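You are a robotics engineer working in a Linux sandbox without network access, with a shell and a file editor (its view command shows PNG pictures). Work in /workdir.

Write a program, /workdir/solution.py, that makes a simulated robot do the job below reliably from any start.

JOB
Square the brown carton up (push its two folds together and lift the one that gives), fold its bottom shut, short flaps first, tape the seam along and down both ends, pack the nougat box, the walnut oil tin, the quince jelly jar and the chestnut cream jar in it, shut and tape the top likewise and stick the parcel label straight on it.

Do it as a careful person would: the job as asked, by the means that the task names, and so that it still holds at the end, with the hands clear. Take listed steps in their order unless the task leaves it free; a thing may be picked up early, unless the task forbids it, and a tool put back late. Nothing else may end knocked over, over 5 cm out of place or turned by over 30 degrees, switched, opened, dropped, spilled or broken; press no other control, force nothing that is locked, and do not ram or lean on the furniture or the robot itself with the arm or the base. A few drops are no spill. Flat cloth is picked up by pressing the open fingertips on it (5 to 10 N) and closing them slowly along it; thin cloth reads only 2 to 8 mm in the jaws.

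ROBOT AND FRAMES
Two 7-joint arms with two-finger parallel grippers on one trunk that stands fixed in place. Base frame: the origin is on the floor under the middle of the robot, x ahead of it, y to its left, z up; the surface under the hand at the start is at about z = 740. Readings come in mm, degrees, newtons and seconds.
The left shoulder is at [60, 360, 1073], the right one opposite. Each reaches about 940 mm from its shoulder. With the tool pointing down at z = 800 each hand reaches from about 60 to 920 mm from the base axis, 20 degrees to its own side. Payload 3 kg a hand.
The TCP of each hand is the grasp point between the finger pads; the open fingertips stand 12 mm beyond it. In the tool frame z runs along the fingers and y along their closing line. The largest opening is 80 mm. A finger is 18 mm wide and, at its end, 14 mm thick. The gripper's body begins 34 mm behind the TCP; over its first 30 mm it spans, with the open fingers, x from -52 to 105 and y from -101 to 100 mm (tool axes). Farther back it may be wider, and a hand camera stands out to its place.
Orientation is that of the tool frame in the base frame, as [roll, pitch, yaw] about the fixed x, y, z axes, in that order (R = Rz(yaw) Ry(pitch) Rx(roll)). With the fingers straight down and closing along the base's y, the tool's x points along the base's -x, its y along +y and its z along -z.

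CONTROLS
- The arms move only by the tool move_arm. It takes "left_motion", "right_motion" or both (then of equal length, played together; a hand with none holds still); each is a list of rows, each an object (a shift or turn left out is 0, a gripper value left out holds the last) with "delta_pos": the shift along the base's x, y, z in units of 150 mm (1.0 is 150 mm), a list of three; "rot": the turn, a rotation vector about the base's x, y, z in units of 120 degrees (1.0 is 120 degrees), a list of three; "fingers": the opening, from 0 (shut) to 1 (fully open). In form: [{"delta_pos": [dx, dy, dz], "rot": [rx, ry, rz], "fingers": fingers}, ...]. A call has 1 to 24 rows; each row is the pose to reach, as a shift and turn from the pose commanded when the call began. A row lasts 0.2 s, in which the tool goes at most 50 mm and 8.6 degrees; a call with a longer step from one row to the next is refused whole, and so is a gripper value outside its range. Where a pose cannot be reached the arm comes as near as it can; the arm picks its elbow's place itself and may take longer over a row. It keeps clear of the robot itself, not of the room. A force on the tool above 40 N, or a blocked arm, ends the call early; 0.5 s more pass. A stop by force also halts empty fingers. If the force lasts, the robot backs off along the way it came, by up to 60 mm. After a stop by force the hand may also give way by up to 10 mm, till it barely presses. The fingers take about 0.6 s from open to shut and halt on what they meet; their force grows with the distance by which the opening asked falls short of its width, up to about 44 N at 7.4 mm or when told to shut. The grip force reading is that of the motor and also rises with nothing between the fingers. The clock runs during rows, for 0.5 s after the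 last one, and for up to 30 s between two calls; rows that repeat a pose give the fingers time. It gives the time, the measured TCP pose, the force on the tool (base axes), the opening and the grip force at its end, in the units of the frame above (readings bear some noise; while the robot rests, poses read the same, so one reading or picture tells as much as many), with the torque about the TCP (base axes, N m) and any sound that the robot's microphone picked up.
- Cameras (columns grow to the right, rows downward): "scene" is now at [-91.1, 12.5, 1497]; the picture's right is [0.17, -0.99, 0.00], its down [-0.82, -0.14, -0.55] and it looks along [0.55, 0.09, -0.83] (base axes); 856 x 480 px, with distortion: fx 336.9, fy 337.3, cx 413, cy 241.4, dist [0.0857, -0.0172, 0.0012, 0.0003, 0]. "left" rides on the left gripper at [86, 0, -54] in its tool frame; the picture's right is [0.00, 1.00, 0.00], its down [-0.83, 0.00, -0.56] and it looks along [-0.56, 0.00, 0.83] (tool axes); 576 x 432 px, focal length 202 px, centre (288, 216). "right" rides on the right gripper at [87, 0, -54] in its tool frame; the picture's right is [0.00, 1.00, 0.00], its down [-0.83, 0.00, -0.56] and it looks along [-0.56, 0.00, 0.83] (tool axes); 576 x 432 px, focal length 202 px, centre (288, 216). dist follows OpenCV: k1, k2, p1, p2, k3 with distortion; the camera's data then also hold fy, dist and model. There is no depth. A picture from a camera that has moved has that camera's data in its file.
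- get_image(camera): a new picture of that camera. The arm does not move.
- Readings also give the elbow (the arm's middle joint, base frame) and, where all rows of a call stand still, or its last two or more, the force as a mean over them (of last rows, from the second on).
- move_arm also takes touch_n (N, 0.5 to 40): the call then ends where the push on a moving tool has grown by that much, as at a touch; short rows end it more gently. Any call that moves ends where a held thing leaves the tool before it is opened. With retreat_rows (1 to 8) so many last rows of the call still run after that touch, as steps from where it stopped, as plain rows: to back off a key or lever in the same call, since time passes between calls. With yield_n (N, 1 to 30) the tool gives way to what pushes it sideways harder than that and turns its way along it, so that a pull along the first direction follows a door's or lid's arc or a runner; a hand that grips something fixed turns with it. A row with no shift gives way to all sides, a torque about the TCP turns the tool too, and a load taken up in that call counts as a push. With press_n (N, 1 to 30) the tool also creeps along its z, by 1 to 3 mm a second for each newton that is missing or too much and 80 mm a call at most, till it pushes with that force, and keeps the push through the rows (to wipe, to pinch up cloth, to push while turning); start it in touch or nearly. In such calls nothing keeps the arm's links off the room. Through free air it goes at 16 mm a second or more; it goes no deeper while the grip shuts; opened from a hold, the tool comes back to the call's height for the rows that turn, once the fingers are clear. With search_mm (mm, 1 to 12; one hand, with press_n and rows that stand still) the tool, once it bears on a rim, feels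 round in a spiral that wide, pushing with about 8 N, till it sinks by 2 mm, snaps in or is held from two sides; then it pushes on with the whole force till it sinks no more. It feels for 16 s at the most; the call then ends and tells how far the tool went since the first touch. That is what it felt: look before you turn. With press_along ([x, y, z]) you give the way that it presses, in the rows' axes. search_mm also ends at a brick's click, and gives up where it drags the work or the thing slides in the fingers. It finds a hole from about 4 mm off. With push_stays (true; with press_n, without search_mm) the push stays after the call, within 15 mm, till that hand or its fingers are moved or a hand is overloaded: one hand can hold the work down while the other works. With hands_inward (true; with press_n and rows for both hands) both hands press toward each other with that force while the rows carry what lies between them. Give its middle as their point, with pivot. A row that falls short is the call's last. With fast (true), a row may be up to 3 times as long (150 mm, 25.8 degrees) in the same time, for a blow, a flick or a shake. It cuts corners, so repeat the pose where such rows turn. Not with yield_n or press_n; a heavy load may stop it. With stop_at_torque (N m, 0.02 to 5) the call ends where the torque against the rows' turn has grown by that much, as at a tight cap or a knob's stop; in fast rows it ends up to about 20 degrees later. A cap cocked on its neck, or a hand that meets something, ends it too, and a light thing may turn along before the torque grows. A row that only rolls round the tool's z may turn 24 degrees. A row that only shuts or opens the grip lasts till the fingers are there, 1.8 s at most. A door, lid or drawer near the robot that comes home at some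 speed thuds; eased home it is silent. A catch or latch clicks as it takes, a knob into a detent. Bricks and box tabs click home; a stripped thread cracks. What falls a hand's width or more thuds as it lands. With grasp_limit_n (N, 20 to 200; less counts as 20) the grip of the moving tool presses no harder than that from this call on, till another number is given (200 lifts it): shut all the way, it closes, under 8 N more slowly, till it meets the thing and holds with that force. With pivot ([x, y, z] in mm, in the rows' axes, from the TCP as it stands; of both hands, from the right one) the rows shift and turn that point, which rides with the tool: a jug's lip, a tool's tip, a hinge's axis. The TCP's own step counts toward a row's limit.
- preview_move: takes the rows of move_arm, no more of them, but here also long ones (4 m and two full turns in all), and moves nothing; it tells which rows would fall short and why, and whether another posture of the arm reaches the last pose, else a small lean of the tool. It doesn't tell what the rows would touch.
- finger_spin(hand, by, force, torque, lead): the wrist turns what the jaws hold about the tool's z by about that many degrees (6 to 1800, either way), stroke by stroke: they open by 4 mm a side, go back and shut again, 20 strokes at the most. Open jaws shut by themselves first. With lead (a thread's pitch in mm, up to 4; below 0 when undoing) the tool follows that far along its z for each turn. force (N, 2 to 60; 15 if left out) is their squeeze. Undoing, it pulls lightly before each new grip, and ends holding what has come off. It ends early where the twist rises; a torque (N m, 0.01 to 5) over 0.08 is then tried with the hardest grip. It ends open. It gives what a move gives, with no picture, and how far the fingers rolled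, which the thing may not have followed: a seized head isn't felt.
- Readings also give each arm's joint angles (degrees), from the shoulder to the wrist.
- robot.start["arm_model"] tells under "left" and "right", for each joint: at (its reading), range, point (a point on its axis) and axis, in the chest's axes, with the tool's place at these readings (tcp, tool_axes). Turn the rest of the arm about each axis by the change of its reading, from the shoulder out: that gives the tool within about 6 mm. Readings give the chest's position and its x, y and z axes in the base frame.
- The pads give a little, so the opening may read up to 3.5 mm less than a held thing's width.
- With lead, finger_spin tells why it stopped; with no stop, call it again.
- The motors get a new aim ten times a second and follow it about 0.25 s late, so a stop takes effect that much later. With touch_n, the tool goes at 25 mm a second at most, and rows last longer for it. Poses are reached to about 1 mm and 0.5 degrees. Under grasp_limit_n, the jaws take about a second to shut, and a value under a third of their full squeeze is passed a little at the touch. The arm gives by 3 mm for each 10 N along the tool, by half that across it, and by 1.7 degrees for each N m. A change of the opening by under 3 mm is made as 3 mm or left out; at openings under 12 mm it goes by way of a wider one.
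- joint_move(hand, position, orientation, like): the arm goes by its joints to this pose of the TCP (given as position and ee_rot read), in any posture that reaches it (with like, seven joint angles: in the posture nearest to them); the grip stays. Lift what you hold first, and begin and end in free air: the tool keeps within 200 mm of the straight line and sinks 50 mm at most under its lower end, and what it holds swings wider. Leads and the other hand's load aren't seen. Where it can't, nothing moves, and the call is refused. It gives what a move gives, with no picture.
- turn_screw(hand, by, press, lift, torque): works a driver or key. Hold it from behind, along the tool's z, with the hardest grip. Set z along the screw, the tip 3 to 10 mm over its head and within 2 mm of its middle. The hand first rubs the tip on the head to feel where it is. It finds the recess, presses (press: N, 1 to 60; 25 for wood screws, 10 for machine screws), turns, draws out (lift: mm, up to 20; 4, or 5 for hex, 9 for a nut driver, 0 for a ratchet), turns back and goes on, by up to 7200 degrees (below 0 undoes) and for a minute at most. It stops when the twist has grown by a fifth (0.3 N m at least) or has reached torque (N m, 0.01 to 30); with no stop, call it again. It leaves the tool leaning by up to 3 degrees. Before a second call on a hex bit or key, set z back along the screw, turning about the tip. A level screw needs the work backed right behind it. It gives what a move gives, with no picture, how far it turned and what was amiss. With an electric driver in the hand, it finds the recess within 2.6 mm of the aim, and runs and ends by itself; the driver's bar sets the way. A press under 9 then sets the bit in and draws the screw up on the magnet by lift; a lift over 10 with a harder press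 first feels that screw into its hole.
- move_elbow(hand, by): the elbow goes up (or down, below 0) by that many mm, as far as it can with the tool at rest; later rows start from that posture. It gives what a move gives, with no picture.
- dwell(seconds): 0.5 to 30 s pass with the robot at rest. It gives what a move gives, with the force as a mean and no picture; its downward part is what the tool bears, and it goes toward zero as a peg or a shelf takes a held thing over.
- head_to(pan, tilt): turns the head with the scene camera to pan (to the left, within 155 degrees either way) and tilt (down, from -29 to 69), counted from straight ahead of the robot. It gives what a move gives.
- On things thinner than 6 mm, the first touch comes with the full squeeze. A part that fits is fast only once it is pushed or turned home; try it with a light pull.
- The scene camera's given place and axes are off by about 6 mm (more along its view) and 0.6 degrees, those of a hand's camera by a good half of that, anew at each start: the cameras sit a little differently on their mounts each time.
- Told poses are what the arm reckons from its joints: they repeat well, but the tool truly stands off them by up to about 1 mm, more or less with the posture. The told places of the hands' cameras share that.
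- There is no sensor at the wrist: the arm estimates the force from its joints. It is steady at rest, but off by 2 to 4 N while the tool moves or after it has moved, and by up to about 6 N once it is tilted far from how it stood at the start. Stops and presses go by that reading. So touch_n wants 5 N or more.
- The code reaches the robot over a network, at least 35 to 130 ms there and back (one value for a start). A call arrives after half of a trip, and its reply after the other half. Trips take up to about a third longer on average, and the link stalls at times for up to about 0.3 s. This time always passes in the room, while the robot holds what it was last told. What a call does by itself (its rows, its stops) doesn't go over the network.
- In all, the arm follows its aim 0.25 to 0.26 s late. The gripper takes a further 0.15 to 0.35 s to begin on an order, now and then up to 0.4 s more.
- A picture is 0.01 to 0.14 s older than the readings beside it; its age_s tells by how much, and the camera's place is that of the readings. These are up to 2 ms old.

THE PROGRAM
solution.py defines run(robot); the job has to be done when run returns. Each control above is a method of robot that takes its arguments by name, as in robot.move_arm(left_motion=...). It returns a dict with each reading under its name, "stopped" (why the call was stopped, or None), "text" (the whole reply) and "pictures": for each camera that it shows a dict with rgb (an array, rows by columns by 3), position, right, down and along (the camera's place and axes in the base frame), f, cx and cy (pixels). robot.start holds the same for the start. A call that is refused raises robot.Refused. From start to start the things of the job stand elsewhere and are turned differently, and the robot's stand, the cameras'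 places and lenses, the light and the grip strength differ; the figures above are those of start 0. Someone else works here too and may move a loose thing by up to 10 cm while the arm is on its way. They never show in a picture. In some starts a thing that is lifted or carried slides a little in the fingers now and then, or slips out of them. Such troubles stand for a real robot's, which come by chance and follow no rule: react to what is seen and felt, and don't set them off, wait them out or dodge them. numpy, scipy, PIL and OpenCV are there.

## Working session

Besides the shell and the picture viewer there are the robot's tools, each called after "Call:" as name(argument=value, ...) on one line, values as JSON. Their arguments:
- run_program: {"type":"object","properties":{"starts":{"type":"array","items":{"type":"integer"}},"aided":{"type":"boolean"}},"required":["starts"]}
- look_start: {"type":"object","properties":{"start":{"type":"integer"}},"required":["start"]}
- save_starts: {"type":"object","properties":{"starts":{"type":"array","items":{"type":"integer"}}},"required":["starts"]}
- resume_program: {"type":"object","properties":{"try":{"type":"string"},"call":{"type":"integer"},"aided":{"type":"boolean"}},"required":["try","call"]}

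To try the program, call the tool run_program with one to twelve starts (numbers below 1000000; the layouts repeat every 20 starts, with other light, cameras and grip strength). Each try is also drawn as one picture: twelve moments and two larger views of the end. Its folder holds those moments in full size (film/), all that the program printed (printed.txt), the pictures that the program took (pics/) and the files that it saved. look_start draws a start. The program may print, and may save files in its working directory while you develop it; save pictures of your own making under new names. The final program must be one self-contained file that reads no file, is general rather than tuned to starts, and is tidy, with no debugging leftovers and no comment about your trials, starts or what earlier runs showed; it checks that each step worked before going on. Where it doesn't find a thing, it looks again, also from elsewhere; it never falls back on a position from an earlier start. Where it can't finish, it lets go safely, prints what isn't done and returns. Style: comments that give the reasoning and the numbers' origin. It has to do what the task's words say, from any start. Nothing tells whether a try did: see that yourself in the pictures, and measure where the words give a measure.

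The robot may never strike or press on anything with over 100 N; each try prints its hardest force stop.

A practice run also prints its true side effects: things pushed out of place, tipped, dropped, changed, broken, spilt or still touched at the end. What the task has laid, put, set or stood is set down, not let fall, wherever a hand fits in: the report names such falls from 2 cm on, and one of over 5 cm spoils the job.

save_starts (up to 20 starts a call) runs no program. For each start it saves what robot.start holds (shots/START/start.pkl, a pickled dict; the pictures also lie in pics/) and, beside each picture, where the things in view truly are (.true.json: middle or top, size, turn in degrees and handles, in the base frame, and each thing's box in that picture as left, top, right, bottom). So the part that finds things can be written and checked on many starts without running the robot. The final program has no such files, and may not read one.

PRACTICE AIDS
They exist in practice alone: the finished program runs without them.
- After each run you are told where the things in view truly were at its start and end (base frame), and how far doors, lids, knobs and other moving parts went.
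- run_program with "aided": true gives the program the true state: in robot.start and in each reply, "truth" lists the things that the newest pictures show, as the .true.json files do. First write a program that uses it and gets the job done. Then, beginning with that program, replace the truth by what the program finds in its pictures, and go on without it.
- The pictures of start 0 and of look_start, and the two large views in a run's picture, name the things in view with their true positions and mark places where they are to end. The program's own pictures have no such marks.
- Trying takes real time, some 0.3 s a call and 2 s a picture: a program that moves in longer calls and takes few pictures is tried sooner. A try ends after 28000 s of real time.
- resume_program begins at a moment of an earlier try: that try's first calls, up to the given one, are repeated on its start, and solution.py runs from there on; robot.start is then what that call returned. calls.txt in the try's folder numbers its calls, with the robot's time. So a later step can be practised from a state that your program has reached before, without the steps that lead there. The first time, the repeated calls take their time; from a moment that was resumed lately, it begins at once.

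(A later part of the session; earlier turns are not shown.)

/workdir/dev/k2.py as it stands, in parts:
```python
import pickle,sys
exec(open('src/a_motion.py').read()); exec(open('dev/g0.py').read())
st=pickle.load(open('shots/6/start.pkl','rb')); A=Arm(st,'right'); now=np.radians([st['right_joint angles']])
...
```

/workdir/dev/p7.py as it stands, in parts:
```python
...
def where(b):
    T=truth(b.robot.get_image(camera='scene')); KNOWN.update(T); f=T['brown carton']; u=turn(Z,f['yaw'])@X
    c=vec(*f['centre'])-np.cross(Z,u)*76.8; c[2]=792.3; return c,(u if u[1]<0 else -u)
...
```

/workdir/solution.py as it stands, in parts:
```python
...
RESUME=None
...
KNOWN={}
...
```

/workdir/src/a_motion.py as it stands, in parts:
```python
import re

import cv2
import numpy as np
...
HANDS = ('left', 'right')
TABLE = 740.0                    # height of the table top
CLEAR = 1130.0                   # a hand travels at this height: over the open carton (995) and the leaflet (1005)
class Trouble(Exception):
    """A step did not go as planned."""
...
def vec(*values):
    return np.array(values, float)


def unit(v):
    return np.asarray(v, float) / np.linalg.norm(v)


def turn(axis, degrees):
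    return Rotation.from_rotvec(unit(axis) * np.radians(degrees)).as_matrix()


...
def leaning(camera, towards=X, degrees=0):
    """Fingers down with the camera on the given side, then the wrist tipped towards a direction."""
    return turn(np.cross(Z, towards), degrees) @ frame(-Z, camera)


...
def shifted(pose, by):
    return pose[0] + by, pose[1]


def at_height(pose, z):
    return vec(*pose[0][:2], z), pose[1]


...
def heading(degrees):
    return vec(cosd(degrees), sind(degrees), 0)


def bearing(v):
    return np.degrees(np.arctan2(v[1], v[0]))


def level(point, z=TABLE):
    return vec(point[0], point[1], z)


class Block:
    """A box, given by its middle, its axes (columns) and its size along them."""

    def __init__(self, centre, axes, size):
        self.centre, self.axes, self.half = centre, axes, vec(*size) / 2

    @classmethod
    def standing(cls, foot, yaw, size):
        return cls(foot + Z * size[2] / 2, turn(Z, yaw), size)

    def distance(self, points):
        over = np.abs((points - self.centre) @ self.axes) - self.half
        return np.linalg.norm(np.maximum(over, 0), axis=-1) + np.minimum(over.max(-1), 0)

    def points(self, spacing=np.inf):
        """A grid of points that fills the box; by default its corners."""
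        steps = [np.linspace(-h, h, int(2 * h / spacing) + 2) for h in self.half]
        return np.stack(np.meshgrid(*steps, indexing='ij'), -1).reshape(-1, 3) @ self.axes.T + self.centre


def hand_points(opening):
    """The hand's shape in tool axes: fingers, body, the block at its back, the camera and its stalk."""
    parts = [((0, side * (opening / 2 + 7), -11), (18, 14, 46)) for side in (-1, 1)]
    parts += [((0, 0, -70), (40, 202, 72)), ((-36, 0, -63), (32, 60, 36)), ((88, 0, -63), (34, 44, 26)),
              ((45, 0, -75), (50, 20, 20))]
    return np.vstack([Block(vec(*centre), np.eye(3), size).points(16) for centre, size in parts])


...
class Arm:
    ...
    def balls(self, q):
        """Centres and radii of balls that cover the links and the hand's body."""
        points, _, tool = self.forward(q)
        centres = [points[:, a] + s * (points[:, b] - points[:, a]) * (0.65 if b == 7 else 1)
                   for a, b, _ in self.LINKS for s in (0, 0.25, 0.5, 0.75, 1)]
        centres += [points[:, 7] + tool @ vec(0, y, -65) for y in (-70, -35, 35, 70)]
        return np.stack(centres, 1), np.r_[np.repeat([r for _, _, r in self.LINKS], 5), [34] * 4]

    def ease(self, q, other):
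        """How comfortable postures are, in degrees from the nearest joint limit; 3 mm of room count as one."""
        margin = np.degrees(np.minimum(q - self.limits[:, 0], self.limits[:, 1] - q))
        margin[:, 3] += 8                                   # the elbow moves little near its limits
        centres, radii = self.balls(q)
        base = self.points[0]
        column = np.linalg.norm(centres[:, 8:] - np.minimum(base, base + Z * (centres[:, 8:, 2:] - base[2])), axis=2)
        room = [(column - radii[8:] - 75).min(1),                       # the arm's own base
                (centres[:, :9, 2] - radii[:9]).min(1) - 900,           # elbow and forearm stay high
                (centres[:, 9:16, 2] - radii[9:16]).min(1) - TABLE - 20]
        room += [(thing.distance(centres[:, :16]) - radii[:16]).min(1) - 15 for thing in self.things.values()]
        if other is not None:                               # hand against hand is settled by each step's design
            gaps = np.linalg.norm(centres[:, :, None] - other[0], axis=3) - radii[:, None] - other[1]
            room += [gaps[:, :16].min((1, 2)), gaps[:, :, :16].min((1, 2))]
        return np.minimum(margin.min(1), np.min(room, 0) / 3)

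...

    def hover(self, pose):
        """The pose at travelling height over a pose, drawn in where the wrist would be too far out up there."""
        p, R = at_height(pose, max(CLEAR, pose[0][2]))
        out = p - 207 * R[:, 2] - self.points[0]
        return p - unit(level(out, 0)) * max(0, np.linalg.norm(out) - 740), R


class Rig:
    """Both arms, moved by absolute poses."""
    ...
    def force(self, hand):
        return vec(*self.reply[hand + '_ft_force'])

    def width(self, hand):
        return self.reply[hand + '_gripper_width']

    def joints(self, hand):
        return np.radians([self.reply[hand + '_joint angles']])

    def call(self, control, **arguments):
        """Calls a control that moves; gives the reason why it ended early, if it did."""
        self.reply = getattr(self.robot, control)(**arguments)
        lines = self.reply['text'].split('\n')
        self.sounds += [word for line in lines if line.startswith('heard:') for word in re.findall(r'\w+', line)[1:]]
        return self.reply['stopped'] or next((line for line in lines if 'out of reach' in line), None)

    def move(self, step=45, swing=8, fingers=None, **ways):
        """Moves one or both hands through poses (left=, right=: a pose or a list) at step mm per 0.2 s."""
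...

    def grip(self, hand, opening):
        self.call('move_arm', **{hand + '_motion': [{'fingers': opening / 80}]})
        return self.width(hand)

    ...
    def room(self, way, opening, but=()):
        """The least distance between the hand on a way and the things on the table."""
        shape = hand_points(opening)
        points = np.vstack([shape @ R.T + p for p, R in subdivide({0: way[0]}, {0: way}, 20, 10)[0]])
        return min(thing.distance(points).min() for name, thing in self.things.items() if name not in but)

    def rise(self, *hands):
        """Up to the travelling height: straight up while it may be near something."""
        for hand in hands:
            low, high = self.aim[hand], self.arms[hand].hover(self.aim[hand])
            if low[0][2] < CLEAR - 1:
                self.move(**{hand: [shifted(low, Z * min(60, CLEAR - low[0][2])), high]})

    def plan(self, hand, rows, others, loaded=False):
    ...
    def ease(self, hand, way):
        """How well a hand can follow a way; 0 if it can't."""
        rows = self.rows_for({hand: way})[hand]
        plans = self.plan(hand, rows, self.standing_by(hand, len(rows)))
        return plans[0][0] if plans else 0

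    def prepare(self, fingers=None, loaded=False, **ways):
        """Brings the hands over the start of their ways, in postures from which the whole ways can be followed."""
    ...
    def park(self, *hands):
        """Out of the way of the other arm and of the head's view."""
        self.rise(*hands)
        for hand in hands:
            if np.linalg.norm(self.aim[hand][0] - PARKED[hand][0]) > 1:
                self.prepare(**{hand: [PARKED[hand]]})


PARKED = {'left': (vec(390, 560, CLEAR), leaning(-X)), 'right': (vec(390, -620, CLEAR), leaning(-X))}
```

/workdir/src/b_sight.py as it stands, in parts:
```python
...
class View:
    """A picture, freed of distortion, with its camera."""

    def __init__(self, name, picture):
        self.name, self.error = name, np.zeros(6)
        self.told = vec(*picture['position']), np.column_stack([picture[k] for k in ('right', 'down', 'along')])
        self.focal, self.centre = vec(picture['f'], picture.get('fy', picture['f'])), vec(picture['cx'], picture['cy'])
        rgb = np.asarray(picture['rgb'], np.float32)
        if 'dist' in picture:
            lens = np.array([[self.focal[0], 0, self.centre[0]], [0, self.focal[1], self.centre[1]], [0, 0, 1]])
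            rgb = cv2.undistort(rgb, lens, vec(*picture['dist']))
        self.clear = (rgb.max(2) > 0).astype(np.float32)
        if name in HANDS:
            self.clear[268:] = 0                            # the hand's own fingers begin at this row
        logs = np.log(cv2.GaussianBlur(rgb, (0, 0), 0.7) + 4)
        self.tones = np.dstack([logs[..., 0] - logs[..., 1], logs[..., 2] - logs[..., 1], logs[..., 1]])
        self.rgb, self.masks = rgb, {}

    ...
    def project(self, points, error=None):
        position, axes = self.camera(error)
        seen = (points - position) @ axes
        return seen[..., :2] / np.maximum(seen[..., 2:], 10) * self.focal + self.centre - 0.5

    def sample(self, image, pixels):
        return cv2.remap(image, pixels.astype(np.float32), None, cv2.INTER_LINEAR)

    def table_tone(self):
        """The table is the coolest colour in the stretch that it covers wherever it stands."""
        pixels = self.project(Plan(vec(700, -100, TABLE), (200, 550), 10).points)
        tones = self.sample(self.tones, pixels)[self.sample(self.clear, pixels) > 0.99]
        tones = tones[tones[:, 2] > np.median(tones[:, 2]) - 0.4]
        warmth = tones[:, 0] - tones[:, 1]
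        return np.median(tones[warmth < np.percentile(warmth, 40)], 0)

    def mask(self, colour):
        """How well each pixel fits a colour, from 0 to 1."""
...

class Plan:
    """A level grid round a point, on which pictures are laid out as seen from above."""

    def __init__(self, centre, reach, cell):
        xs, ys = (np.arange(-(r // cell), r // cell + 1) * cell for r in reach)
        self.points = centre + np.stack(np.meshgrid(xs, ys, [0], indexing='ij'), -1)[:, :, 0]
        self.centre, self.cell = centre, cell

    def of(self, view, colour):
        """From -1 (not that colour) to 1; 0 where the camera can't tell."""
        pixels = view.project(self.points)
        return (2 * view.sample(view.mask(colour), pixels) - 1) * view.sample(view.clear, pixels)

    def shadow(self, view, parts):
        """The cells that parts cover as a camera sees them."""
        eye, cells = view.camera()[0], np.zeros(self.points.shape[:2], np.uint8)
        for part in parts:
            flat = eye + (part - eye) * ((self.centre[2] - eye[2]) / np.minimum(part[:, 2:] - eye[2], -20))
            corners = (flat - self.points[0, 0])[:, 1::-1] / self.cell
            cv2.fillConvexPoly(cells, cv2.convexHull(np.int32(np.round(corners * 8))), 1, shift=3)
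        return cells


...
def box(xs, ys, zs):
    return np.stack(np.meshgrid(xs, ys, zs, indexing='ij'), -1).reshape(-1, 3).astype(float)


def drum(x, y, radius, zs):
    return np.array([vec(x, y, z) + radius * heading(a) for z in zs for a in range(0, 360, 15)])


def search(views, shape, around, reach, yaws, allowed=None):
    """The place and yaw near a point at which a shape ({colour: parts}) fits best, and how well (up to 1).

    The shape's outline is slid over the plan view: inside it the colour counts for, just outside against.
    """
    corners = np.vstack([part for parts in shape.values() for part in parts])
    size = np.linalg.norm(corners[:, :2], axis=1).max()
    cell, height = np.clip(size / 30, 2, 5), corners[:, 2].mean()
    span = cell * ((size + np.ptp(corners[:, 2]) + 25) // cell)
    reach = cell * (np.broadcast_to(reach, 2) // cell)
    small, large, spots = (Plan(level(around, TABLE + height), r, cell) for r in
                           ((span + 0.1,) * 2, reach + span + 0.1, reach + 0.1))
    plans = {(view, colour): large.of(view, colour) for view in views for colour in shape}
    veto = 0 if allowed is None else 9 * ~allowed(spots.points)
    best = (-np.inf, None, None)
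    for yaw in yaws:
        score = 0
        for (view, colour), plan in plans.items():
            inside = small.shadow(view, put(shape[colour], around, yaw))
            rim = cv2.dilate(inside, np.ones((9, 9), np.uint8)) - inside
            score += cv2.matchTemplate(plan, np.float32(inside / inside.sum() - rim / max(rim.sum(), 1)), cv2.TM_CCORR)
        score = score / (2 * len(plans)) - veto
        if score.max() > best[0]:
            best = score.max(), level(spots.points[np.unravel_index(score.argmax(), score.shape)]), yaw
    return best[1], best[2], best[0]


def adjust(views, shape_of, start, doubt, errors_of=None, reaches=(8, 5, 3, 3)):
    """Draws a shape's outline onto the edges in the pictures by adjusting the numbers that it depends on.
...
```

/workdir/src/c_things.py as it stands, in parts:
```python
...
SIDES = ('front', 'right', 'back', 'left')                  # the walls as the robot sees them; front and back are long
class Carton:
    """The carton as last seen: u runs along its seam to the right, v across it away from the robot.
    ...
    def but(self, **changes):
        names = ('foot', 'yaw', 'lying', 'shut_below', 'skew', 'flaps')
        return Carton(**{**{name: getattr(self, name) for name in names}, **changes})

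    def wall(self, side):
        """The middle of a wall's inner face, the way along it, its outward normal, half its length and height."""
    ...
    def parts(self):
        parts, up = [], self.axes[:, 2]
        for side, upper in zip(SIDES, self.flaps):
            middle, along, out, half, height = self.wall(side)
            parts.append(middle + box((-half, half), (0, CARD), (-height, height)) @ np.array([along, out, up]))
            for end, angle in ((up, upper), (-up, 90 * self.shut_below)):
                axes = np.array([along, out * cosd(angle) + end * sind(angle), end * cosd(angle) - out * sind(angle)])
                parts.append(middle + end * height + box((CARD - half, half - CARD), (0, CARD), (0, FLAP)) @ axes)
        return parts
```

```bash
cd /workdir && python3 - <<'E'
s=open('src/a_motion.py').read()
s=s.replace("import re\n","import re\nfrom collections import namedtuple\n")
s=s.replace('''    def __init__(self, centre, axes, size):
        self.centre, self.axes, self.half = centre, axes, vec(*size) / 2

    @classmethod
    def standing(cls, foot, yaw, size):
        return cls(foot + Z * size[2] / 2, turn(Z, yaw), size)
''','''    def __init__(self, centre, size, axes=np.eye(3)):
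        self.centre, self.axes, self.half = vec(*centre), axes, vec(*size) / 2
        self.foot, self.yaw = None, 0

    def put(self, foot, yaw):
        """This box, given in a thing's own axes, with that thing standing on the table."""
        block = Block(turn(Z, yaw) @ self.centre + level(foot), 2 * self.half, turn(Z, yaw) @ self.axes)
        block.foot, block.yaw = level(foot), yaw
        return block
''')
s=s.replace("Block(vec(*centre), np.eye(3), size).points(16)","Block(centre, size).points(12)")
s=s.replace('''        margin[:, 3] += 8                                   # the elbow moves little near its limits
''','''        elbow = np.degrees(q[:, 3])                         # at 27 degrees the arm is stretched
        margin[:, 3] = np.minimum(margin[:, 3] + 8, (elbow - 33) / 2)
''')
s=s.replace('''    def hover(self, pose):
        """The pose at travelling height over a pose, drawn in where the wrist would be too far out up there."""
        p, R = at_height(pose, max(CLEAR, pose[0][2]))
        out = p - 207 * R[:, 2] - self.points[0]
        return p - unit(level(out, 0)) * max(0, np.linalg.norm(out) - 740), R
''','''    def within(self, pose, reach=740):
        """The pose, drawn in so that the wrist (207 mm behind the TCP) is no farther than that from the shoulder."""
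        out = pose[0] - 207 * pose[1][:, 2] - self.points[0]
        excess = np.linalg.norm(out[:2]) - np.sqrt(reach ** 2 - out[2] ** 2)
        return shifted(pose, -unit(level(out, 0)) * max(0, excess))

    def hover(self, pose):
        """The pose at travelling height over a pose."""
        return self.within(at_height(pose, max(CLEAR, pose[0][2])))
''')
s=s.replace('''    def grip(self, hand, opening):
        self.call('move_arm', **{hand + '_motion': [{'fingers': opening / 80}]})
''','''    def grip(self, hand, opening, newtons=200):
        self.call('move_arm', grasp_limit_n=newtons, **{hand + '_motion': [{'fingers': opening / 80}]})
''')
s=s.replace('''            low, high = self.aim[hand], self.arms[hand].hover(self.aim[hand])
            if low[0][2] < CLEAR - 1:
                self.move(**{hand: [shifted(low, Z * min(60, CLEAR - low[0][2])), high]})
''','''            arm, low = self.arms[hand], self.aim[hand]
            if low[0][2] < CLEAR - 5:
                self.move(**{hand: [arm.within(at_height(low, max(low[0][2], 960)), 790), arm.hover(low)]})
''')
s=s.replace("if np.linalg.norm(self.aim[hand][0] - PARKED[hand][0]) > 1:","if np.linalg.norm(self.aim[hand][0] - PARKED[hand][0]) > 5:")
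open('src/a_motion.py','w').write(s)

s=open('src/b_sight.py').read()
s=s.replace('''    def __init__(self, name, picture):
        self.name, self.error = name, np.zeros(6)
        self.told = vec(*picture['position']), np.column_stack([picture[k] for k in ('right', 'down', 'along')])
''','''    def __init__(self, name, picture, told, error):
        self.name, self.told, self.error = name, told, error
''')
s=s.replace('''        if name in HANDS:
            self.clear[268:] = 0                            # the hand's own fingers begin at this row
''','')
s=s.replace('''    def sample(self, image, pixels):''','''    def hide(self, parts):
        """Marks what lies behind these parts of the robot as unknown."""
        position, axes = self.camera()
        for part in parts:
            if ((part - position) @ axes[:, 2]).min() > 20:
                cv2.fillConvexPoly(self.clear, cv2.convexHull(np.int32(self.project(part))), 0)

    def sample(self, image, pixels):''')
s=s.replace('''class Plan:''','''    def agreement(self, colour, parts):
        """How many more pixels of this colour than of others the parts cover."""
        filled = np.zeros(self.clear.shape, np.uint8)
        for part in parts:
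            cv2.fillConvexPoly(filled, cv2.convexHull(np.int32(np.round(self.project(part) * 8))), 1, shift=3)
        return ((2 * self.mask(colour) - 1) * self.clear)[filled > 0].sum()


class Plan:''').replace("np.nan)\n\n\n    def agreement","np.nan)\n\n    def agreement")
s=s.replace('''        """From -1 (not that colour) to 1; 0 where the camera can't tell."""
        pixels = view.project(self.points)
        return (2 * view.sample(view.mask(colour), pixels) - 1) * view.sample(view.clear, pixels)
''','''        """From -1 (not that colour) to 1, or 0 where the camera can't tell; and where it can."""
        pixels = view.project(self.points)
        clear = view.sample(view.clear, pixels)
        return (2 * view.sample(view.mask(colour), pixels) - 1) * clear, clear
''')
s=s.replace('''        score = 0
        for (view, colour), plan in plans.items():
            inside = small.shadow(view, put(shape[colour], around, yaw))
            rim = cv2.dilate(inside, np.ones((9, 9), np.uint8)) - inside
            score += cv2.matchTemplate(plan, np.float32(inside / inside.sum() - rim / max(rim.sum(), 1)), cv2.TM_CCORR)
        score = score / (2 * len(plans)) - veto
''','''        score = seen = 0
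        for (view, colour), (plan, clear) in plans.items():
            inside = small.shadow(view, put(shape[colour], around, yaw))
            rim = cv2.dilate(inside, np.ones((9, 9), np.uint8)) - inside
            weights = np.float32(inside / inside.sum() - rim / max(rim.sum(), 1))
            score += cv2.matchTemplate(plan, weights, cv2.TM_CCORR)
            seen += cv2.matchTemplate(clear, np.abs(weights), cv2.TM_CCORR)
        score = score / np.maximum(seen, 2 * len(shape)) - veto
''')
open('src/b_sight.py','w').write(s)
E
python3 - <<'E'
s=open('/workdir/src/c_things.py').read()
s=s[:s.index("        return parts\n")]+'''        return parts

    def shape(self):
        """Its looks in its own axes."""
        return {'card': [part - Z * TABLE for part in self.but(foot=(0, 0), yaw=0).parts()]}


# A kind of thing: the box that it fills, the yaws that it may have, and its looks.
Kind = namedtuple('Kind', 'body yaws shape')
LEAFLET, FEEDER, GUN = 'leaflet', 'label feeder', 'tape gun'
GOODS = NOUGAT, TIN, QUINCE, CHESTNUT = 'nougat box', 'walnut oil tin', 'quince jelly jar', 'chestnut cream jar'
LABEL_END, LABEL_HEIGHT = -71, 75                           # the label's free end on the feeder
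HUB = drum(37, 10, 36, (53, 54))                            # the tape gun's red hub
KINDS = {
    LEAFLET: Kind(Block((0, 33, 103), (422, 120, 305), turn(X, -31)), range(-120, -59, 3),
                  {'paper': [np.vstack([box((-211, 211), [-96], [3]), box((-211, 211), [59], [265])])]}),
    FEEDER: Kind(Block((0, 0, 37.5), (120, 143, 75)), range(-135, -44, 5),
                 {'paper': [box((-30, 30), (LABEL_END, LABEL_END + 90), (LABEL_HEIGHT - 0.3, LABEL_HEIGHT))],
                  'dark': [box((-60, 60), (-47, 71), (0, 74))]}),
    GUN: Kind(Block((0, 0, 29), (307, 125, 58)), range(-180, 180, 6),
              {'red': [box((-151, -22), (-28, -7), (12, 41)), HUB]}),
    NOUGAT: Kind(Block((0, 0, 17), (85, 45, 34)), range(0, 180, 6),
                 {'paper': [box((-42.5, 42.5), (-22.5, 22.5), (32, 34))]}),
    TIN: Kind(Block((0, 0, 33.5), (52, 36, 67)), range(0, 180, 10), {'green': [box((-25, 25), (-17, 17), (0, 56))]}),
    QUINCE: Kind(Block((0, 0, 31), (48, 48, 62)), [0], {'red lid': [drum(0, 0, 22.7, (49, 62))]}),
    CHESTNUT: Kind(Block((0, 0, 31), (48, 48, 62)), [0], {'yellow': [drum(0, 0, 22, (50, 62))]}),
}
CAMERAS = ('scene',) + HANDS


def outline(shape, numbers):
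    """A shape's first colour, which has the sharpest edges, for a thing at [x, y, yaw]."""
    colour = next(iter(shape))
    return {colour: put(shape[colour], numbers, numbers[2])}


def camera_of(picture):
    return vec(*picture['position']), np.column_stack([picture[axis] for axis in ('right', 'down', 'along')])


class Eyes:
    """Finds things and keeps the rig's list of them up to date."""

    def __init__(self, rig):
        self.rig, self.things, self.table = rig, rig.things, None
        self.errors, self.table_tones, self.mounts = {name: np.zeros(6) for name in CAMERAS}, {}, {}
        for hand in HANDS:                                  # so that a hand sees in the same frame as it moves
            (p, R), (position, axes) = rig.pose(hand), camera_of(rig.reply['pictures'][hand])
            self.mounts[hand] = R.T @ (position - p), R.T @ axes

    def view(self, name):
        rig = self.rig
        rig.call('dwell', seconds=0.5)                      # a picture is up to 0.14 s old: the arm must have settled
        rig.call('get_image', camera=name)
        picture = rig.reply['pictures'][name]
        told = camera_of(picture)
        if name in HANDS:
            p, R = rig.aim[name] = rig.pose(name)
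            told = p + R @ self.mounts[name][0], R @ self.mounts[name][1]
        view = View(name, picture, told, self.errors[name])
        for hand in HANDS:
            if hand == name:                                # the fingers begin at row 268, the body at row 365
                gap = max(0, int(0.85 * rig.width(hand)) - 8)
                view.clear[365:] = view.clear[268:, :288 - gap] = view.clear[268:, 288 + gap:] = 0
                continue
            centres, radii = rig.arms[hand].balls(rig.joints(hand))
            view.hide([centre + box(*[(-r, r)] * 3) * 0.9 for centre, r in zip(centres[0], radii)])
            view.hide([rig.arms[hand].points[0] + box((-90, 90), (-80, 80), (-330, 0))])
        view.tones -= np.float32(self.table_tones.setdefault(name, view.table_tone()))
        return view

    def glance(self, hand, point, camera):
        """A view with the fingers down over a point and the camera on the given side; none if there is no way."""
        pose = self.rig.arms[hand].within((point, leaning(camera)), 770)
        if self.rig.room([at_height(pose, CLEAR), pose], 80) < 15 or not self.rig.ease(hand, [pose]):
            return []
        self.rig.prepare(fingers=80, **{hand: [pose]})
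        self.rig.move(**{hand: pose})
        return [self.view(hand)]

    def overview(self, point, spread=300):
        """Views from the head and from a hand on either side of a point."""
        self.rig.rise(*HANDS)
        for hand, side in (('right', -1), ('left', 1)):
            spot = vec(max(point[0] - 70, 400), point[1] + side * spread, CLEAR)
            self.rig.prepare(**{hand: [self.rig.arms[hand].within((spot, leaning(-X)))]})
        return [self.view(name) for name in CAMERAS]

    def spot(self, name, views, near=None, reach=130):
        """Looks for a thing in these views, near a place or all over the table; True if it is there."""
        kind = KINDS[name]
        others = [thing for other, thing in self.things.items() if other != name]

        def allowed(points):
            feet = points * (1, 1, 0) + Z * (TABLE + 5)
            return (self.table.distance(feet) < 0) & np.all([thing.distance(feet) > 10 for thing in others], 0)

        around, reach = (self.table.foot, self.table.half[:2]) if near is None else (near, reach)
        foot, yaw, score = search(views, kind.shape, around, reach, kind.yaws, allowed)
        numbers, found = adjust(views, lambda n: outline(kind.shape, n), [*foot[:2], yaw], [10, 10, 6])
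        note('  spot', name, numbers, round(score, 2), round(found, 2), *versus(self, name, numbers))
        if score > 0.3:
            self.things[name] = kind.body.put(numbers, numbers[2])
        return score > 0.3

    def find(self, name, views):
        """Finds a thing in these views, else in others from all along the table."""
        if name in self.things and self.spot(name, views, self.things[name].foot) or self.spot(name, views):
            return self.things[name]
        for y in (150, -450, -150):
            if self.spot(name, self.overview(vec(self.table.foot[0] - 150, y), 200)):
                return self.things[name]
        raise Trouble(f'the {name} is nowhere to be seen')

    def fit_carton(self, views, guesses, reach, yaws):
        """The carton that explains the views best, starting from these guesses, and how much of it was found."""
        fits = [(search(views, guess.shape(), guess.foot, reach, guess.yaw + yaws), guess) for guess in guesses]
        (foot, yaw, score), carton = max(fits, key=lambda fit: fit[0][2])
        carton, expected = carton.but(foot=foot, yaw=yaw), carton.flaps

        def carton_at(n):
            return carton.but(foot=n, yaw=n[2], skew=n[3], flaps=n[4:])

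        def merit(k, angle):                                # a flap that hides in the outline stays as expected
            parts = carton.but(flaps=np.where(np.arange(4) == k, angle, carton.flaps)).parts()
            return sum(view.agreement('card', parts) for view in views) - 0.7 * abs(angle - expected[k])

        for flap_doubt in (2, 6):
            numbers, found = adjust(views, lambda n: {'card': carton_at(n).parts()},
                                    [*carton.foot[:2], carton.yaw, carton.skew, *carton.flaps],
                                    [10, 10, 4, 4] + [flap_doubt] * 4)
            carton = carton_at(numbers)
            for k in range(4 * (not carton.lying and flap_doubt == 2)):
                carton.flaps[k] = max([carton.flaps[k], *range(-90, 91, 6)], key=lambda angle: merit(k, angle))
        note('  carton', numbers, round(score, 2), round(found, 2), *versus(self, 'carton', carton))
        return carton, min(score, found)

    def carton(self, *guesses):
        """The carton as it stands now; the guesses say how it may stand."""
        for spread, reach, swing in ((300, 130, 20), (220, 300, 44), (380, 300, 44)):
            views = self.overview(guesses[0].foot, spread)
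            carton, quality = self.fit_carton(views, guesses, reach, np.arange(-swing, swing + 1, 4))
            if quality > 0.5:
                return carton
        raise Trouble('the carton does not look as it should')

    def survey(self):
        """Finds everything and learns from that how the cameras sit on their mounts; gives the flat carton."""
        self.rig.park(*HANDS)
        self.rig.call('head_to', pan=-12, tilt=52)          # at the middle of the arms' common reach
        views = [self.view(name) for name in CAMERAS]
        middle = search(views, {'table': [box((-360, 360), (-700, 700), (-1, 0))]}, vec(700, -200), 300, [0])[0]
        self.table = Block((0, 0, 0), (720, 1400, 2000)).put(middle, 0)
        guess = Carton(middle - X * 180, -90, lying=True, skew=2)
        flat, quality = self.fit_carton(views, [guess], 300, np.arange(-44, 45, 4))
        flat = flat if quality > 0.5 else self.carton(guess)
        for name in KINDS:
            self.find(name, views)
        # Views with the wrist turned three ways, far and near, tell a shift of a camera from a turn.
        marks = [FEEDER, NOUGAT, GUN]
        feeder, nougat, gun = (self.things[name].foot for name in marks)
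        for hand, far, near in (('right', flat.foot, [gun]), ('left', (flat.foot + feeder) / 2, [feeder, nougat])):
            self.rig.park(HANDS[hand == 'left'])
            for camera in (-X, Y, -Y):
                views += self.glance(hand, level(far, 1000), camera)
            for point in near:
                views += self.glance(hand, level(point, 900), -X)
        shapes = [flat.but(skew=2, flaps=[0] * 4).shape()] + [KINDS[name].shape for name in marks]

        def scene(n):
            parts = {}
            for shape, numbers in zip(shapes, n[18:].reshape(-1, 3)):
                for colour, more in outline(shape, numbers).items():
                    parts[colour] = parts.get(colour, []) + more
            return parts

        places = [(*thing.foot[:2], thing.yaw) for thing in [flat] + [self.things[name] for name in marks]]
        doubts = np.repeat([7, 0.6, 3.5, 0.35, 3.5, 0.35], 3)             # the mounts' stated errors
        numbers, found = adjust(views, scene, np.r_[np.zeros(18), np.ravel(places)], np.r_[doubts, [15, 15, 4] * 4],
                                lambda n, view: n[6 * CAMERAS.index(view.name):][:6], (14, 10, 6, 4, 3, 3))
        note('calibrated', numbers[:18], round(found, 2))
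        for name, error in zip(CAMERAS, numbers[:18].reshape(3, 6)):
            self.errors[name][:] = error
        for name in KINDS:
            self.spot(name, views, self.things[name].foot, 40)
        return Carton(numbers[18:], numbers[20], lying=True, skew=2)
'''
open('/workdir/src/c_things.py','w').write(s)
E
cat > dev/aid.py <<'E'

# ---- development aids
import pickle, time, traceback, warnings, base64
warnings.filterwarnings('ignore')
np.set_printoptions(precision=1,suppress=True,linewidth=200)
LOG=open('log.txt','w'); KNOWN={}; DATA=[]; RESUME=None; ROBOT=[None]
def note(*a):
    print(*a,file=LOG); LOG.flush()
def truth(rep):
    t=rep.get('truth') or []
    if isinstance(t,dict): t=t['things']
    return {x['name']:x for x in t}
def wrap(a,p=360): return (a+p/2)%p-p/2
def true_carton(like):
    """the true carton in the stance of like"""
    g=lambda n:vec(*KNOWN['brown carton'+n]['centre'])
    l,r,f,k=g(' left wall'),g(' right wall'),g(''),g(' back wall'); mid=(l+r+f+k)/4
    u=heading(KNOWN['brown carton']['yaw']); u=u if u@like.u>0 else -u
    c=like.but(foot=mid,yaw=like.yaw+wrap(bearing(u)-like.yaw)); skew=KNOWN['brown carton left wall']['now']
    flaps=[]
    for side in SIDES:
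        m,_,out,_,h=c.but(skew=skew).wall(side); p=m+c.axes[:,2]*(h+20)
        n=min((n for n in KNOWN if n.endswith(' flap')),key=lambda n:np.linalg.norm(vec(*KNOWN[n]['centre'])-p))
        flaps.append(KNOWN[n]['now'])
    return c.but(skew=skew,flaps=flaps)
def versus(eyes,name,got):
    try:
        if name=='carton':
            t=true_carton(got); return 'ERR',(got.foot-t.foot)[:2],round(got.yaw-t.yaw,1),round(got.skew-t.skew,1),got.flaps-t.flaps
        t=KNOWN[{'tape gun':'red tape gun'}.get(name,name)]; p=vec(*t['centre'][:2])
        if name==FEEDER: p=p-heading(t['yaw']+90)[:2]*12.4
        return 'ERR',got[:2]-p,0 if 'jar' in name else round(wrap(got[2]-t['yaw'],180),1)
    except KeyError: return ()
class Counted:
    def __init__(s,r,n=0): s.r=r; s.n=n; s.start=r.start; s.Refused=r.Refused; KNOWN.update(truth(r.start))
    def __getattr__(s,k):
        def f(**kw):
            out=getattr(s.r,k)(**kw); s.n+=1; T=truth(out)
            for n,t in T.items():
                if n in KNOWN and 'carton' not in n and np.linalg.norm(vec(*t['centre'])-KNOWN[n]['centre'])>12 and abs(t['centre'][2]-KNOWN[n]['centre'][2])<2 and t['foot_top_z'][0]<742: note('  MOVED #%d'%s.n,n,KNOWN[n]['centre'],t['centre'])
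            KNOWN.update(T)
            for l in out['text'].split('\n'):
                if l.startswith('heard') and not re.fullmatch(r'heard:( rip,?)+',l): note('  #%d'%s.n,l[:80])
            if out['stopped']: note('  #%d STOP'%s.n,out['stopped'][:150])
            return out
        return f
_view=Eyes.view
def _saving(self,name):
    v=_view(self,name); p=self.rig.reply['pictures'][name]
    DATA.append(dict(n=self.rig.robot.n,name=name,told=v.told,error=v.error.copy(),tone=self.table_tones[name],clear=np.packbits(v.clear>0.5),truth=pickle.dumps(KNOWN),pic={k:x for k,x in p.items() if k!='rgb'}))
    with open('views.pkl','ab') as f: pickle.dump(DATA[-1],f)
    return v
Eyes.view=_saving
def tr(rig,tag=''):
    f=KNOWN.get('brown carton'); fl=' / '.join(' '.join('%s%.0f'%(s[0],KNOWN['brown carton %s %s flap'%(s,end)]['now']) for s in SIDES) for end in('bottom','top')) if f else ''
    note('   ',tag,'#%d'%rig.robot.n,f and (KNOWN['brown carton left wall']['now'],f['centre'],f['yaw'],f['tilt']),fl,'L',rig.force('left').round(),'R',rig.force('right').round())
E
cat > /tmp/r.py <<'E'
def run(robot):
    try:
        rig=Rig(Counted(robot)); eyes=Eyes(rig); t=time.process_time(); flat=eyes.survey(); note('flat',*versus(eyes,'carton',flat),time.process_time()-t,rig.robot.n)
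        pickle.dump(dict(things={n:(b.foot,b.yaw) for n,b in eyes.things.items()},table=eyes.table.foot,flat=(flat.foot,flat.yaw)),open('layout.pkl','wb'))
    except Exception: note(traceback.format_exc()[-900:])
E
dev/mk src/a_motion.py src/b_sight.py src/c_things.py dev/aid.py /tmp/r.py
```

```text
(no output)
```

Call:
run_program(starts=[19], aided=true)

```text
start 19: the program ran to its end; ended at 18 s after 8 calls; force stops 0; side effects: none; picture: runs/078_start19/film.png
truly, at the start (base frame, mm): brown carton middle [682.0, -180.0, 742.0], turned -85.0 degrees; nougat box middle [628.0, 192.0, 757.0], turned -124.0 degrees; brown carton inside top [638.0, -184.0, 818.0], turned -85.0 degrees; walnut oil tin middle [710.0, -11.0, 773.0], turned 135.0 degrees; quince jelly jar middle [561.0, 6.0, 771.0], turned -175.0 degrees; chestnut cream jar middle [623.0, 78.0, 771.0], turned 85.0 degrees; parcel label middle [737.0, 149.0, 815.0], turned -97.0 degrees; brown carton front bottom flap middle [594.0, -188.0, 742.0], turned to 0.0 degrees (shut 90.0, open 0.0); brown carton left bottom flap middle [594.0, -152.0, 748.0], turned to 0.0 degrees (shut 90.0, open 0.0); brown carton back bottom flap middle [607.0, -337.0, 751.0], turned to 0.0 degrees (shut 90.0, open 0.0); label feeder middle [774.0, 144.0, 777.0], turned -97.0 degrees; brown carton left wall middle [679.0, -145.0, 748.0], turned to 2.0 degrees (shut 90.0, open 0.0); brown carton back wall middle [696.0, -329.0, 751.0], turned to 178.0 degrees (shut 90.0, open 0.0); brown carton left top flap middle [764.0, -137.0, 748.0], turned to 0.0 degrees (shut 90.0, open 0.0); brown carton front top flap middle [771.0, -172.0, 742.0], turned to 0.0 degrees (shut 90.0, open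 0.0); brown carton back top flap middle [784.0, -321.0, 751.0], turned to 0.0 degrees (shut 90.0, open 0.0)
truly, at the end (base frame, mm): brown carton middle [682.0, -180.0, 742.0], turned -85.0 degrees; nougat box middle [628.0, 192.0, 757.0], turned -124.0 degrees; brown carton inside top [638.0, -184.0, 818.0], turned -85.0 degrees; walnut oil tin middle [710.0, -11.0, 773.0], turned 135.0 degrees; quince jelly jar middle [561.0, 6.0, 771.0], turned -175.0 degrees; chestnut cream jar middle [623.0, 78.0, 771.0], turned 85.0 degrees; parcel label middle [737.0, 149.0, 815.0], turned -97.0 degrees
truly, parts that move: brown carton front bottom flap turns from 90 (shut) to 0 (open) degrees: 0 at the start, 0 to 0 on the way, 0 at the end; brown carton left bottom flap turns from 90 (shut) to 0 (open) degrees: 0 at the start, 0 to 0 on the way, 0 at the end; brown carton back bottom flap turns from 90 (shut) to 0 (open) degrees: 0 at the start, 0 to 0 on the way, 0 at the end; brown carton left wall turns from 90 (shut) to 0 (open) degrees: 2 at the start, 2 to 2 on the way, 2 at the end; brown carton back wall turns from 90 (shut) to 0 (open) degrees: 178 at the start, 178 to 178 on the way, 178 at the end; brown carton left top flap turns from 90 (shut) to 0 (open) degrees: 0 at the start, 0 to 0 on the way, 0 at the end; brown carton front top flap turns from 90 (shut) to 0 (open) degrees: 0 at the start, 0 to 0 on the way, 0 at the end; brown carton back top flap turns from 90 (shut) to 0 (open) degrees: 0 at the start, 0 to 0 on the way, 0 at the end
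```

```bash
cd /workdir && dev/show | grep -v '^  plan'; ls runs/078*/pics | head -5
```

```text
Traceback (most recent call last):
  File "solution.py", line 903, in run
    rig=Rig(Counted(robot)); eyes=Eyes(rig); t=time.process_time(); flat=eyes.survey(); note('flat',*versus(eyes,'carton',flat),time.process_time()-t,rig.robot.n)
                                                                         ~~~~~~~~~~~^^
  File "solution.py", line 809, in survey
    views = [self.view(name) for name in CAMERAS]
             ~~~~~~~~~^^^^^^
  File "solution.py", line 893, in _saving
    v=_view(self,name); p=self.rig.reply['pictures'][name]
  File "solution.py", line 724, in view
    centres, radii = rig.arms[hand].balls(rig.joints(hand))
                                          ~~~~~~~~~~^^^^^^
  File "solution.py", line 250, in joints
    return np.radians([self.reply[hand + '_joint angles']])
                       ~~~~~~~~~~^^^^^^^^^^^^^^^^^^^^^^^^
KeyError: 'left_joint angles'

000_left.json
000_left.png
000_right.json
000_right.png
000_scene.json
```

```bash
cd /workdir && python3 - <<'E'
s=open('src/c_things.py').read()
s=s.replace('''        rig.call('get_image', camera=name)
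        picture = rig.reply['pictures'][name]
''','''        picture = rig.robot.get_image(camera=name)['pictures'][name]
''')
open('src/c_things.py','w').write(s)
s=open('dev/aid.py').read()
s=s.replace("s.n+=1; T=truth(out)","s.n+=1; s.last=out; T=truth(out)").replace("self.rig.reply['pictures'][name]","self.rig.robot.last['pictures'][name]").replace("out['stopped']: note","out.get('stopped'): note")
open('dev/aid.py','w').write(s)
E
dev/mk src/a_motion.py src/b_sight.py src/c_things.py dev/aid.py /tmp/r.py
```

```text
(no output)
```

Call:
run_program(starts=[19], aided=true)

```text
start 19: the program ran to its end; ended at 103 s after 57 calls; force stops 0; side effects: none; picture: runs/079_start19/film.png
truly, at the start (base frame, mm): brown carton middle [682.0, -180.0, 742.0], turned -85.0 degrees; nougat box middle [628.0, 192.0, 757.0], turned -124.0 degrees; brown carton inside top [638.0, -184.0, 818.0], turned -85.0 degrees; walnut oil tin middle [710.0, -11.0, 773.0], turned 135.0 degrees; quince jelly jar middle [561.0, 6.0, 771.0], turned -175.0 degrees; chestnut cream jar middle [623.0, 78.0, 771.0], turned 85.0 degrees; parcel label middle [737.0, 149.0, 815.0], turned -97.0 degrees; brown carton front bottom flap middle [594.0, -188.0, 742.0], turned to 0.0 degrees (shut 90.0, open 0.0); brown carton left bottom flap middle [594.0, -152.0, 748.0], turned to 0.0 degrees (shut 90.0, open 0.0); brown carton back bottom flap middle [607.0, -337.0, 751.0], turned to 0.0 degrees (shut 90.0, open 0.0); label feeder middle [774.0, 144.0, 777.0], turned -97.0 degrees; brown carton left wall middle [679.0, -145.0, 748.0], turned to 2.0 degrees (shut 90.0, open 0.0); brown carton back wall middle [696.0, -329.0, 751.0], turned to 178.0 degrees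 (shut 90.0, open 0.0); brown carton left top flap middle [764.0, -137.0, 748.0], turned to 0.0 degrees (shut 90.0, open 0.0); brown carton front top flap middle [771.0, -172.0, 742.0], turned to 0.0 degrees (shut 90.0, open 0.0); brown carton back top flap middle [784.0, -321.0, 751.0], turned to 0.0 degrees (shut 90.0, open 0.0)
truly, at the end (base frame, mm): brown carton middle [682.0, -180.0, 742.0], turned -85.0 degrees; nougat box middle [628.0, 192.0, 757.0], turned -124.0 degrees; brown carton inside top [638.0, -184.0, 818.0], turned -85.0 degrees; walnut oil tin middle [710.0, -11.0, 773.0], turned 135.0 degrees; quince jelly jar middle [561.0, 6.0, 771.0], turned -175.0 degrees; chestnut cream jar middle [623.0, 78.0, 771.0], turned 85.0 degrees; parcel label middle [737.0, 149.0, 815.0], turned -97.0 degrees; label feeder middle [774.0, 144.0, 777.0], turned -97.0 degrees; brown carton left wall middle [679.0, -145.0, 748.0], turned to 2.0 degrees (shut 90.0, open 0.0); brown carton left bottom flap middle [594.0, -152.0, 748.0], turned to 0.0 degrees (shut 90.0, open 0.0); brown carton left top flap middle [764.0, -137.0, 748.0], turned to 0.0 degrees (shut 90.0, open 0.0); brown carton front bottom flap middle [594.0, -188.0, 742.0], turned to 0.0 degrees (shut 90.0, open 0.0)
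truly, parts that move: brown carton front bottom flap turns from 90 (shut) to 0 (open) degrees: 0 at the start, 0 to 0 on the way, 0 at the end; brown carton left bottom flap turns from 90 (shut) to 0 (open) degrees: 0 at the start, 0 to 0 on the way, 0 at the end; brown carton back bottom flap turns from 90 (shut) to 0 (open) degrees: 0 at the start, 0 to 0 on the way, 0 at the end; brown carton left wall turns from 90 (shut) to 0 (open) degrees: 2 at the start, 2 to 2 on the way, 2 at the end; brown carton back wall turns from 90 (shut) to 0 (open) degrees: 178 at the start, 178 to 178 on the way, 178 at the end; brown carton left top flap turns from 90 (shut) to 0 (open) degrees: 0 at the start, 0 to 0 on the way, 0 at the end; brown carton front top flap turns from 90 (shut) to 0 (open) degrees: 0 at the start, 0 to 0 on the way, 0 at the end; brown carton back top flap turns from 90 (shut) to 0 (open) degrees: 0 at the start, 0 to 0 on the way, 0 at the end
```

```bash
cd /workdir && dev/show | grep -v '^  plan'; ls runs/079*/pics | head -5
```

```text
  carton [ 686.  -258.7  -84.7    4.7    5.1    1.2    3.7   -1.3] 0.87 0.84
  spot leaflet [ 974.1 -201.7 -101.3] 0.49 0.91
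  spot label feeder [761.2 145.  -96.7] 0.46 0.74 ERR [-0.5 -0.5] 0.3
  spot tape gun [ 700.1 -608.4   11.1] 0.49 0.61
  spot nougat box [619.1 192.5  55.7] 0.74 0.69 ERR [-8.9  0.5] -0.3
  spot walnut oil tin [709.4 -10.9  85.5] 0.45 0.53 ERR [-0.6  0.1] -49.5
  spot quince jelly jar [561.7   3.2  -0.2] 0.51 0.45 ERR [ 0.7 -2.8] 0
  spot chestnut cream jar [621.4  75.5  -0.1] 0.68 0.67 ERR [-1.6 -2.5] 0
calibrated [ 3.2 -1.4  9.1 -0.1 -0.4  0.2  2.   3.8  0.9 -0.   0.1 -0.3 -1.8 -1.1 -1.7 -0.2  0.2 -0.1] 0.87
  spot leaflet [ 968.8 -197.2 -101.7] 0.58 0.69 ERR [ 0.8 -0.2] 0.3
  spot label feeder [761.5 145.9 -96.4] 0.63 0.98 ERR [-0.2  0.4] 0.6
  spot tape gun [ 700.8 -607.1   12.2] 0.68 0.83 ERR [-0.2  0.9] 0.2
  spot nougat box [626.2 191.7  56. ] 0.8 0.97 ERR [-1.8 -0.3] 0.0
  spot walnut oil tin [710.5 -10.3 136.4] 0.62 0.65 ERR [0.5 0.7] 1.4
  spot quince jelly jar [560.6   6.6   3.7] 0.61 0.57 ERR [-0.4  0.6] 0
  spot chestnut cream jar [622.8  77.5   1.7] 0.81 0.79 ERR [-0.2 -0.5] 0
flat ERR [0.4 1.7] 0.1 0.0 [0. 0. 0. 0.] 12.487536613 57
000_left.json
000_left.png
000_right.json
000_right.png
000_scene.json
```

```bash
cd /workdir && grep -l notch runs/0[0-4]*/printed.txt runs/0[0-4]*/log.txt 2>/dev/null; for f in $(grep -l notch runs/0[0-4]*/log.txt runs/0[0-4]*/printed.txt 2>/dev/null| head -2); do cut -c1-150 $f | head -12; done; grep -h "^top" runs/03*/log.txt | cut -c1-200 | tail -3; cat runs/072*/log.txt | cut -c1-170 | head -34; grep -h -B1 -A6 "def play" $(grep -l "bottom" runs/04*/solution.py | xargs grep -l "110" | head -1) | tail -20 | cut -c1-220
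```

```text
runs/022_start6/log.txt
top 58.9 t=49.6  bbf=0 btf=0 bw=121 fbf=0 ftf=0 lbf=0 ltf=0 lw=59 ([486.0, -220.0, 745.0], -89.0, 1)
      l [482.2 -97.  754.7] F[-1.8  4.6 -0.5] w0.0 | r [ 487.6 -421.9  877.1] F[-0.5 -3.1  4. ] w0.0
ease 50 50.7
ease 40 40.1
ease 30 29.6
ease 20 19.8
ease 12 13.0
rest 13.0 t=58.9  bbf=0 btf=0 bw=167 fbf=0 ftf=0 lbf=0 ltf=0 lw=13 ([485.0, -222.0, 742.0], -89.0, 0)
      l [ 482.  -102.   752.9] F[-0.4  2.2  1.1] w0.0 | r [ 489.1 -500.4  848. ] F[-0.4  0.2  0.5] w0.0
notch 10.4 t=64.8  bbf=0 btf=0 bw=170 fbf=0 ftf=0 lbf=0 ltf=0 lw=10 ([485.0, -221.0, 742.0], -89.0, 0)
      l [ 481.9 -101.9  753.1] F[ 0.   1.6 -0.7] w0.0 | r [ 488.8 -463.2  778.5] F[-0.7  0.   2.2] w44.6
arc 10 10.3 t=65.8  bbf=0 btf=0 bw=170 fbf=0 ftf=0 lbf=0 ltf=0 lw=10 ([485.0, -221.0, 742.0], -89.0, 0)
plan right 24 [  5. -20.  -2. 131.  10.  68. -90.]
plan left 24 [ 36.   2.   3. 109.   9.  63. -56.]
swing left [ 31.   2.   7. 109.   9.  63. -56.] None
swing right [  5. -20.  -3. 131.  10.  68. -90.] None
plan left 24 [ 10. -29.  -1. 139.  -1.  70.   9.]
swing left [ 10. -29.  -1. 139.  -1.  70.   9.] None
plan right 24 [-32. -18.   1. 129.   0.  69. -32.]
swing right [-31. -18.  -0. 129.  -0.  69. -32.] None
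[ 506.2 -216.8  792.3] [ 48.5 -87.5  -0. ]
[-0.8 -0.5 -0.2]
plan left 24 [  50.  -13.    0.  133.  -14.   33. -184.]
swing left [  52.  -13.   -2.  133.  -16.   33. -183.] None
hold #502  l87 r87 f53 b35 ([439.0, -254.0, 792.0], 119.0) ([593.0, 110.0, 815.0], -90.0, 0, [60.0, 90.0, 0.0], [814.0, 816.0]) L [2. 2. 2.] R [ 0. -1.  2.] []
hold #503  l87 r87 f49 b50 ([439.0, -255.0, 792.0], 119.0) ([593.0, 110.0, 815.0], -90.0, 0, [60.0, 90.0, 0.0], [814.0, 816.0]) L [2. 3. 1.] R [ 0. -1.  2.] []
hold #504  l87 r87 f52 b54 ([439.0, -254.0, 792.0], 119.0) ([593.0, 110.0, 815.0], -90.0, 0, [60.0, 90.0, 0.0], [814.0, 816.0]) L [-2.  2.  2.] R [ 0. -1.  2.] []
hold #505  l89 r89 f79 b78 ([439.0, -254.0, 792.0], 119.0) ([593.0, 110.0, 815.0], -90.0, 0, [60.0, 90.0, 0.0], [814.0, 816.0]) L [-1.  2. 11.] R [ 0. -1.  2.] []
  feel 7.5 -0.9r 0.1r 0.3r 0.2r 1.8r
held #511  l90 r90 f88 b87 ([439.0, -254.0, 792.0], 119.0) ([593.0, 110.0, 815.0], -90.0, 0, [60.0, 90.0, 0.0], [814.0, 816.0]) L [-2.  4. 12.] R [ 0. -1.  2.] []
plan right 13 [ 36.  12. -83. 111.  40.  58. 106.]
swing right [ 36.  12. -83. 112.  39.  58. 106.] None
22.1
plan right 24 [-25.   0.  -0. 124.  84.  62. -81.]
swing right [ -5.   0. -20. 124.  84.  62. -81.] None
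over #522 th90 l90 / l90 r90 f90 b89 [ 506.5 -217.   792. ] (119.0, 90) L [-0.  4. 11.] R [-1.  1. -3.]
       gun [ 0.4  0.3 -3.9] [-93.3 -17.7   3.9] T [-2.8 -1.1 -1.2] []
== checkpoint ready 522
off -15.738511545083487
  feel 4.5 1.0r -0.2r 0.0r 3.0r 4.5r 4.5r 5.2r
touch #531 th90 l90 / l90 r90 f90 b89 [ 506.5 -217.   792. ] (119.0, 90) L [-0.  4. 11.] R [ 2. -4. -3.]
       gun [ 0.1  0.7 -3.7] [-92.6 -17.5   4.2] T [-6.6 -4.3 -0.1] []
z-40 #532 th90 l90 / l90 r90 f90 b89 [ 506.5 -217.   792. ] (119.0, 90) L [-0.  4. 10.] R [ 0. -4. -4.] heard: snap, rip
       gun [-0.1  1.4 -4.5] [-92.9 -18.3   3.7] T [-7.4 -4.8 -0.8] []
z-20 #533 th90 l90 / l90 r90 f90 b89 [ 506.5 -217.   792. ] (119.0, 90) L [ 0.  4. 10.] R [ 0. -2. -2.] heard: rip
       gun [-0.7  1.4 -3.8] [-92.9 -17.8   3.6] T [-6.2 -2.5 -0.6] []
```

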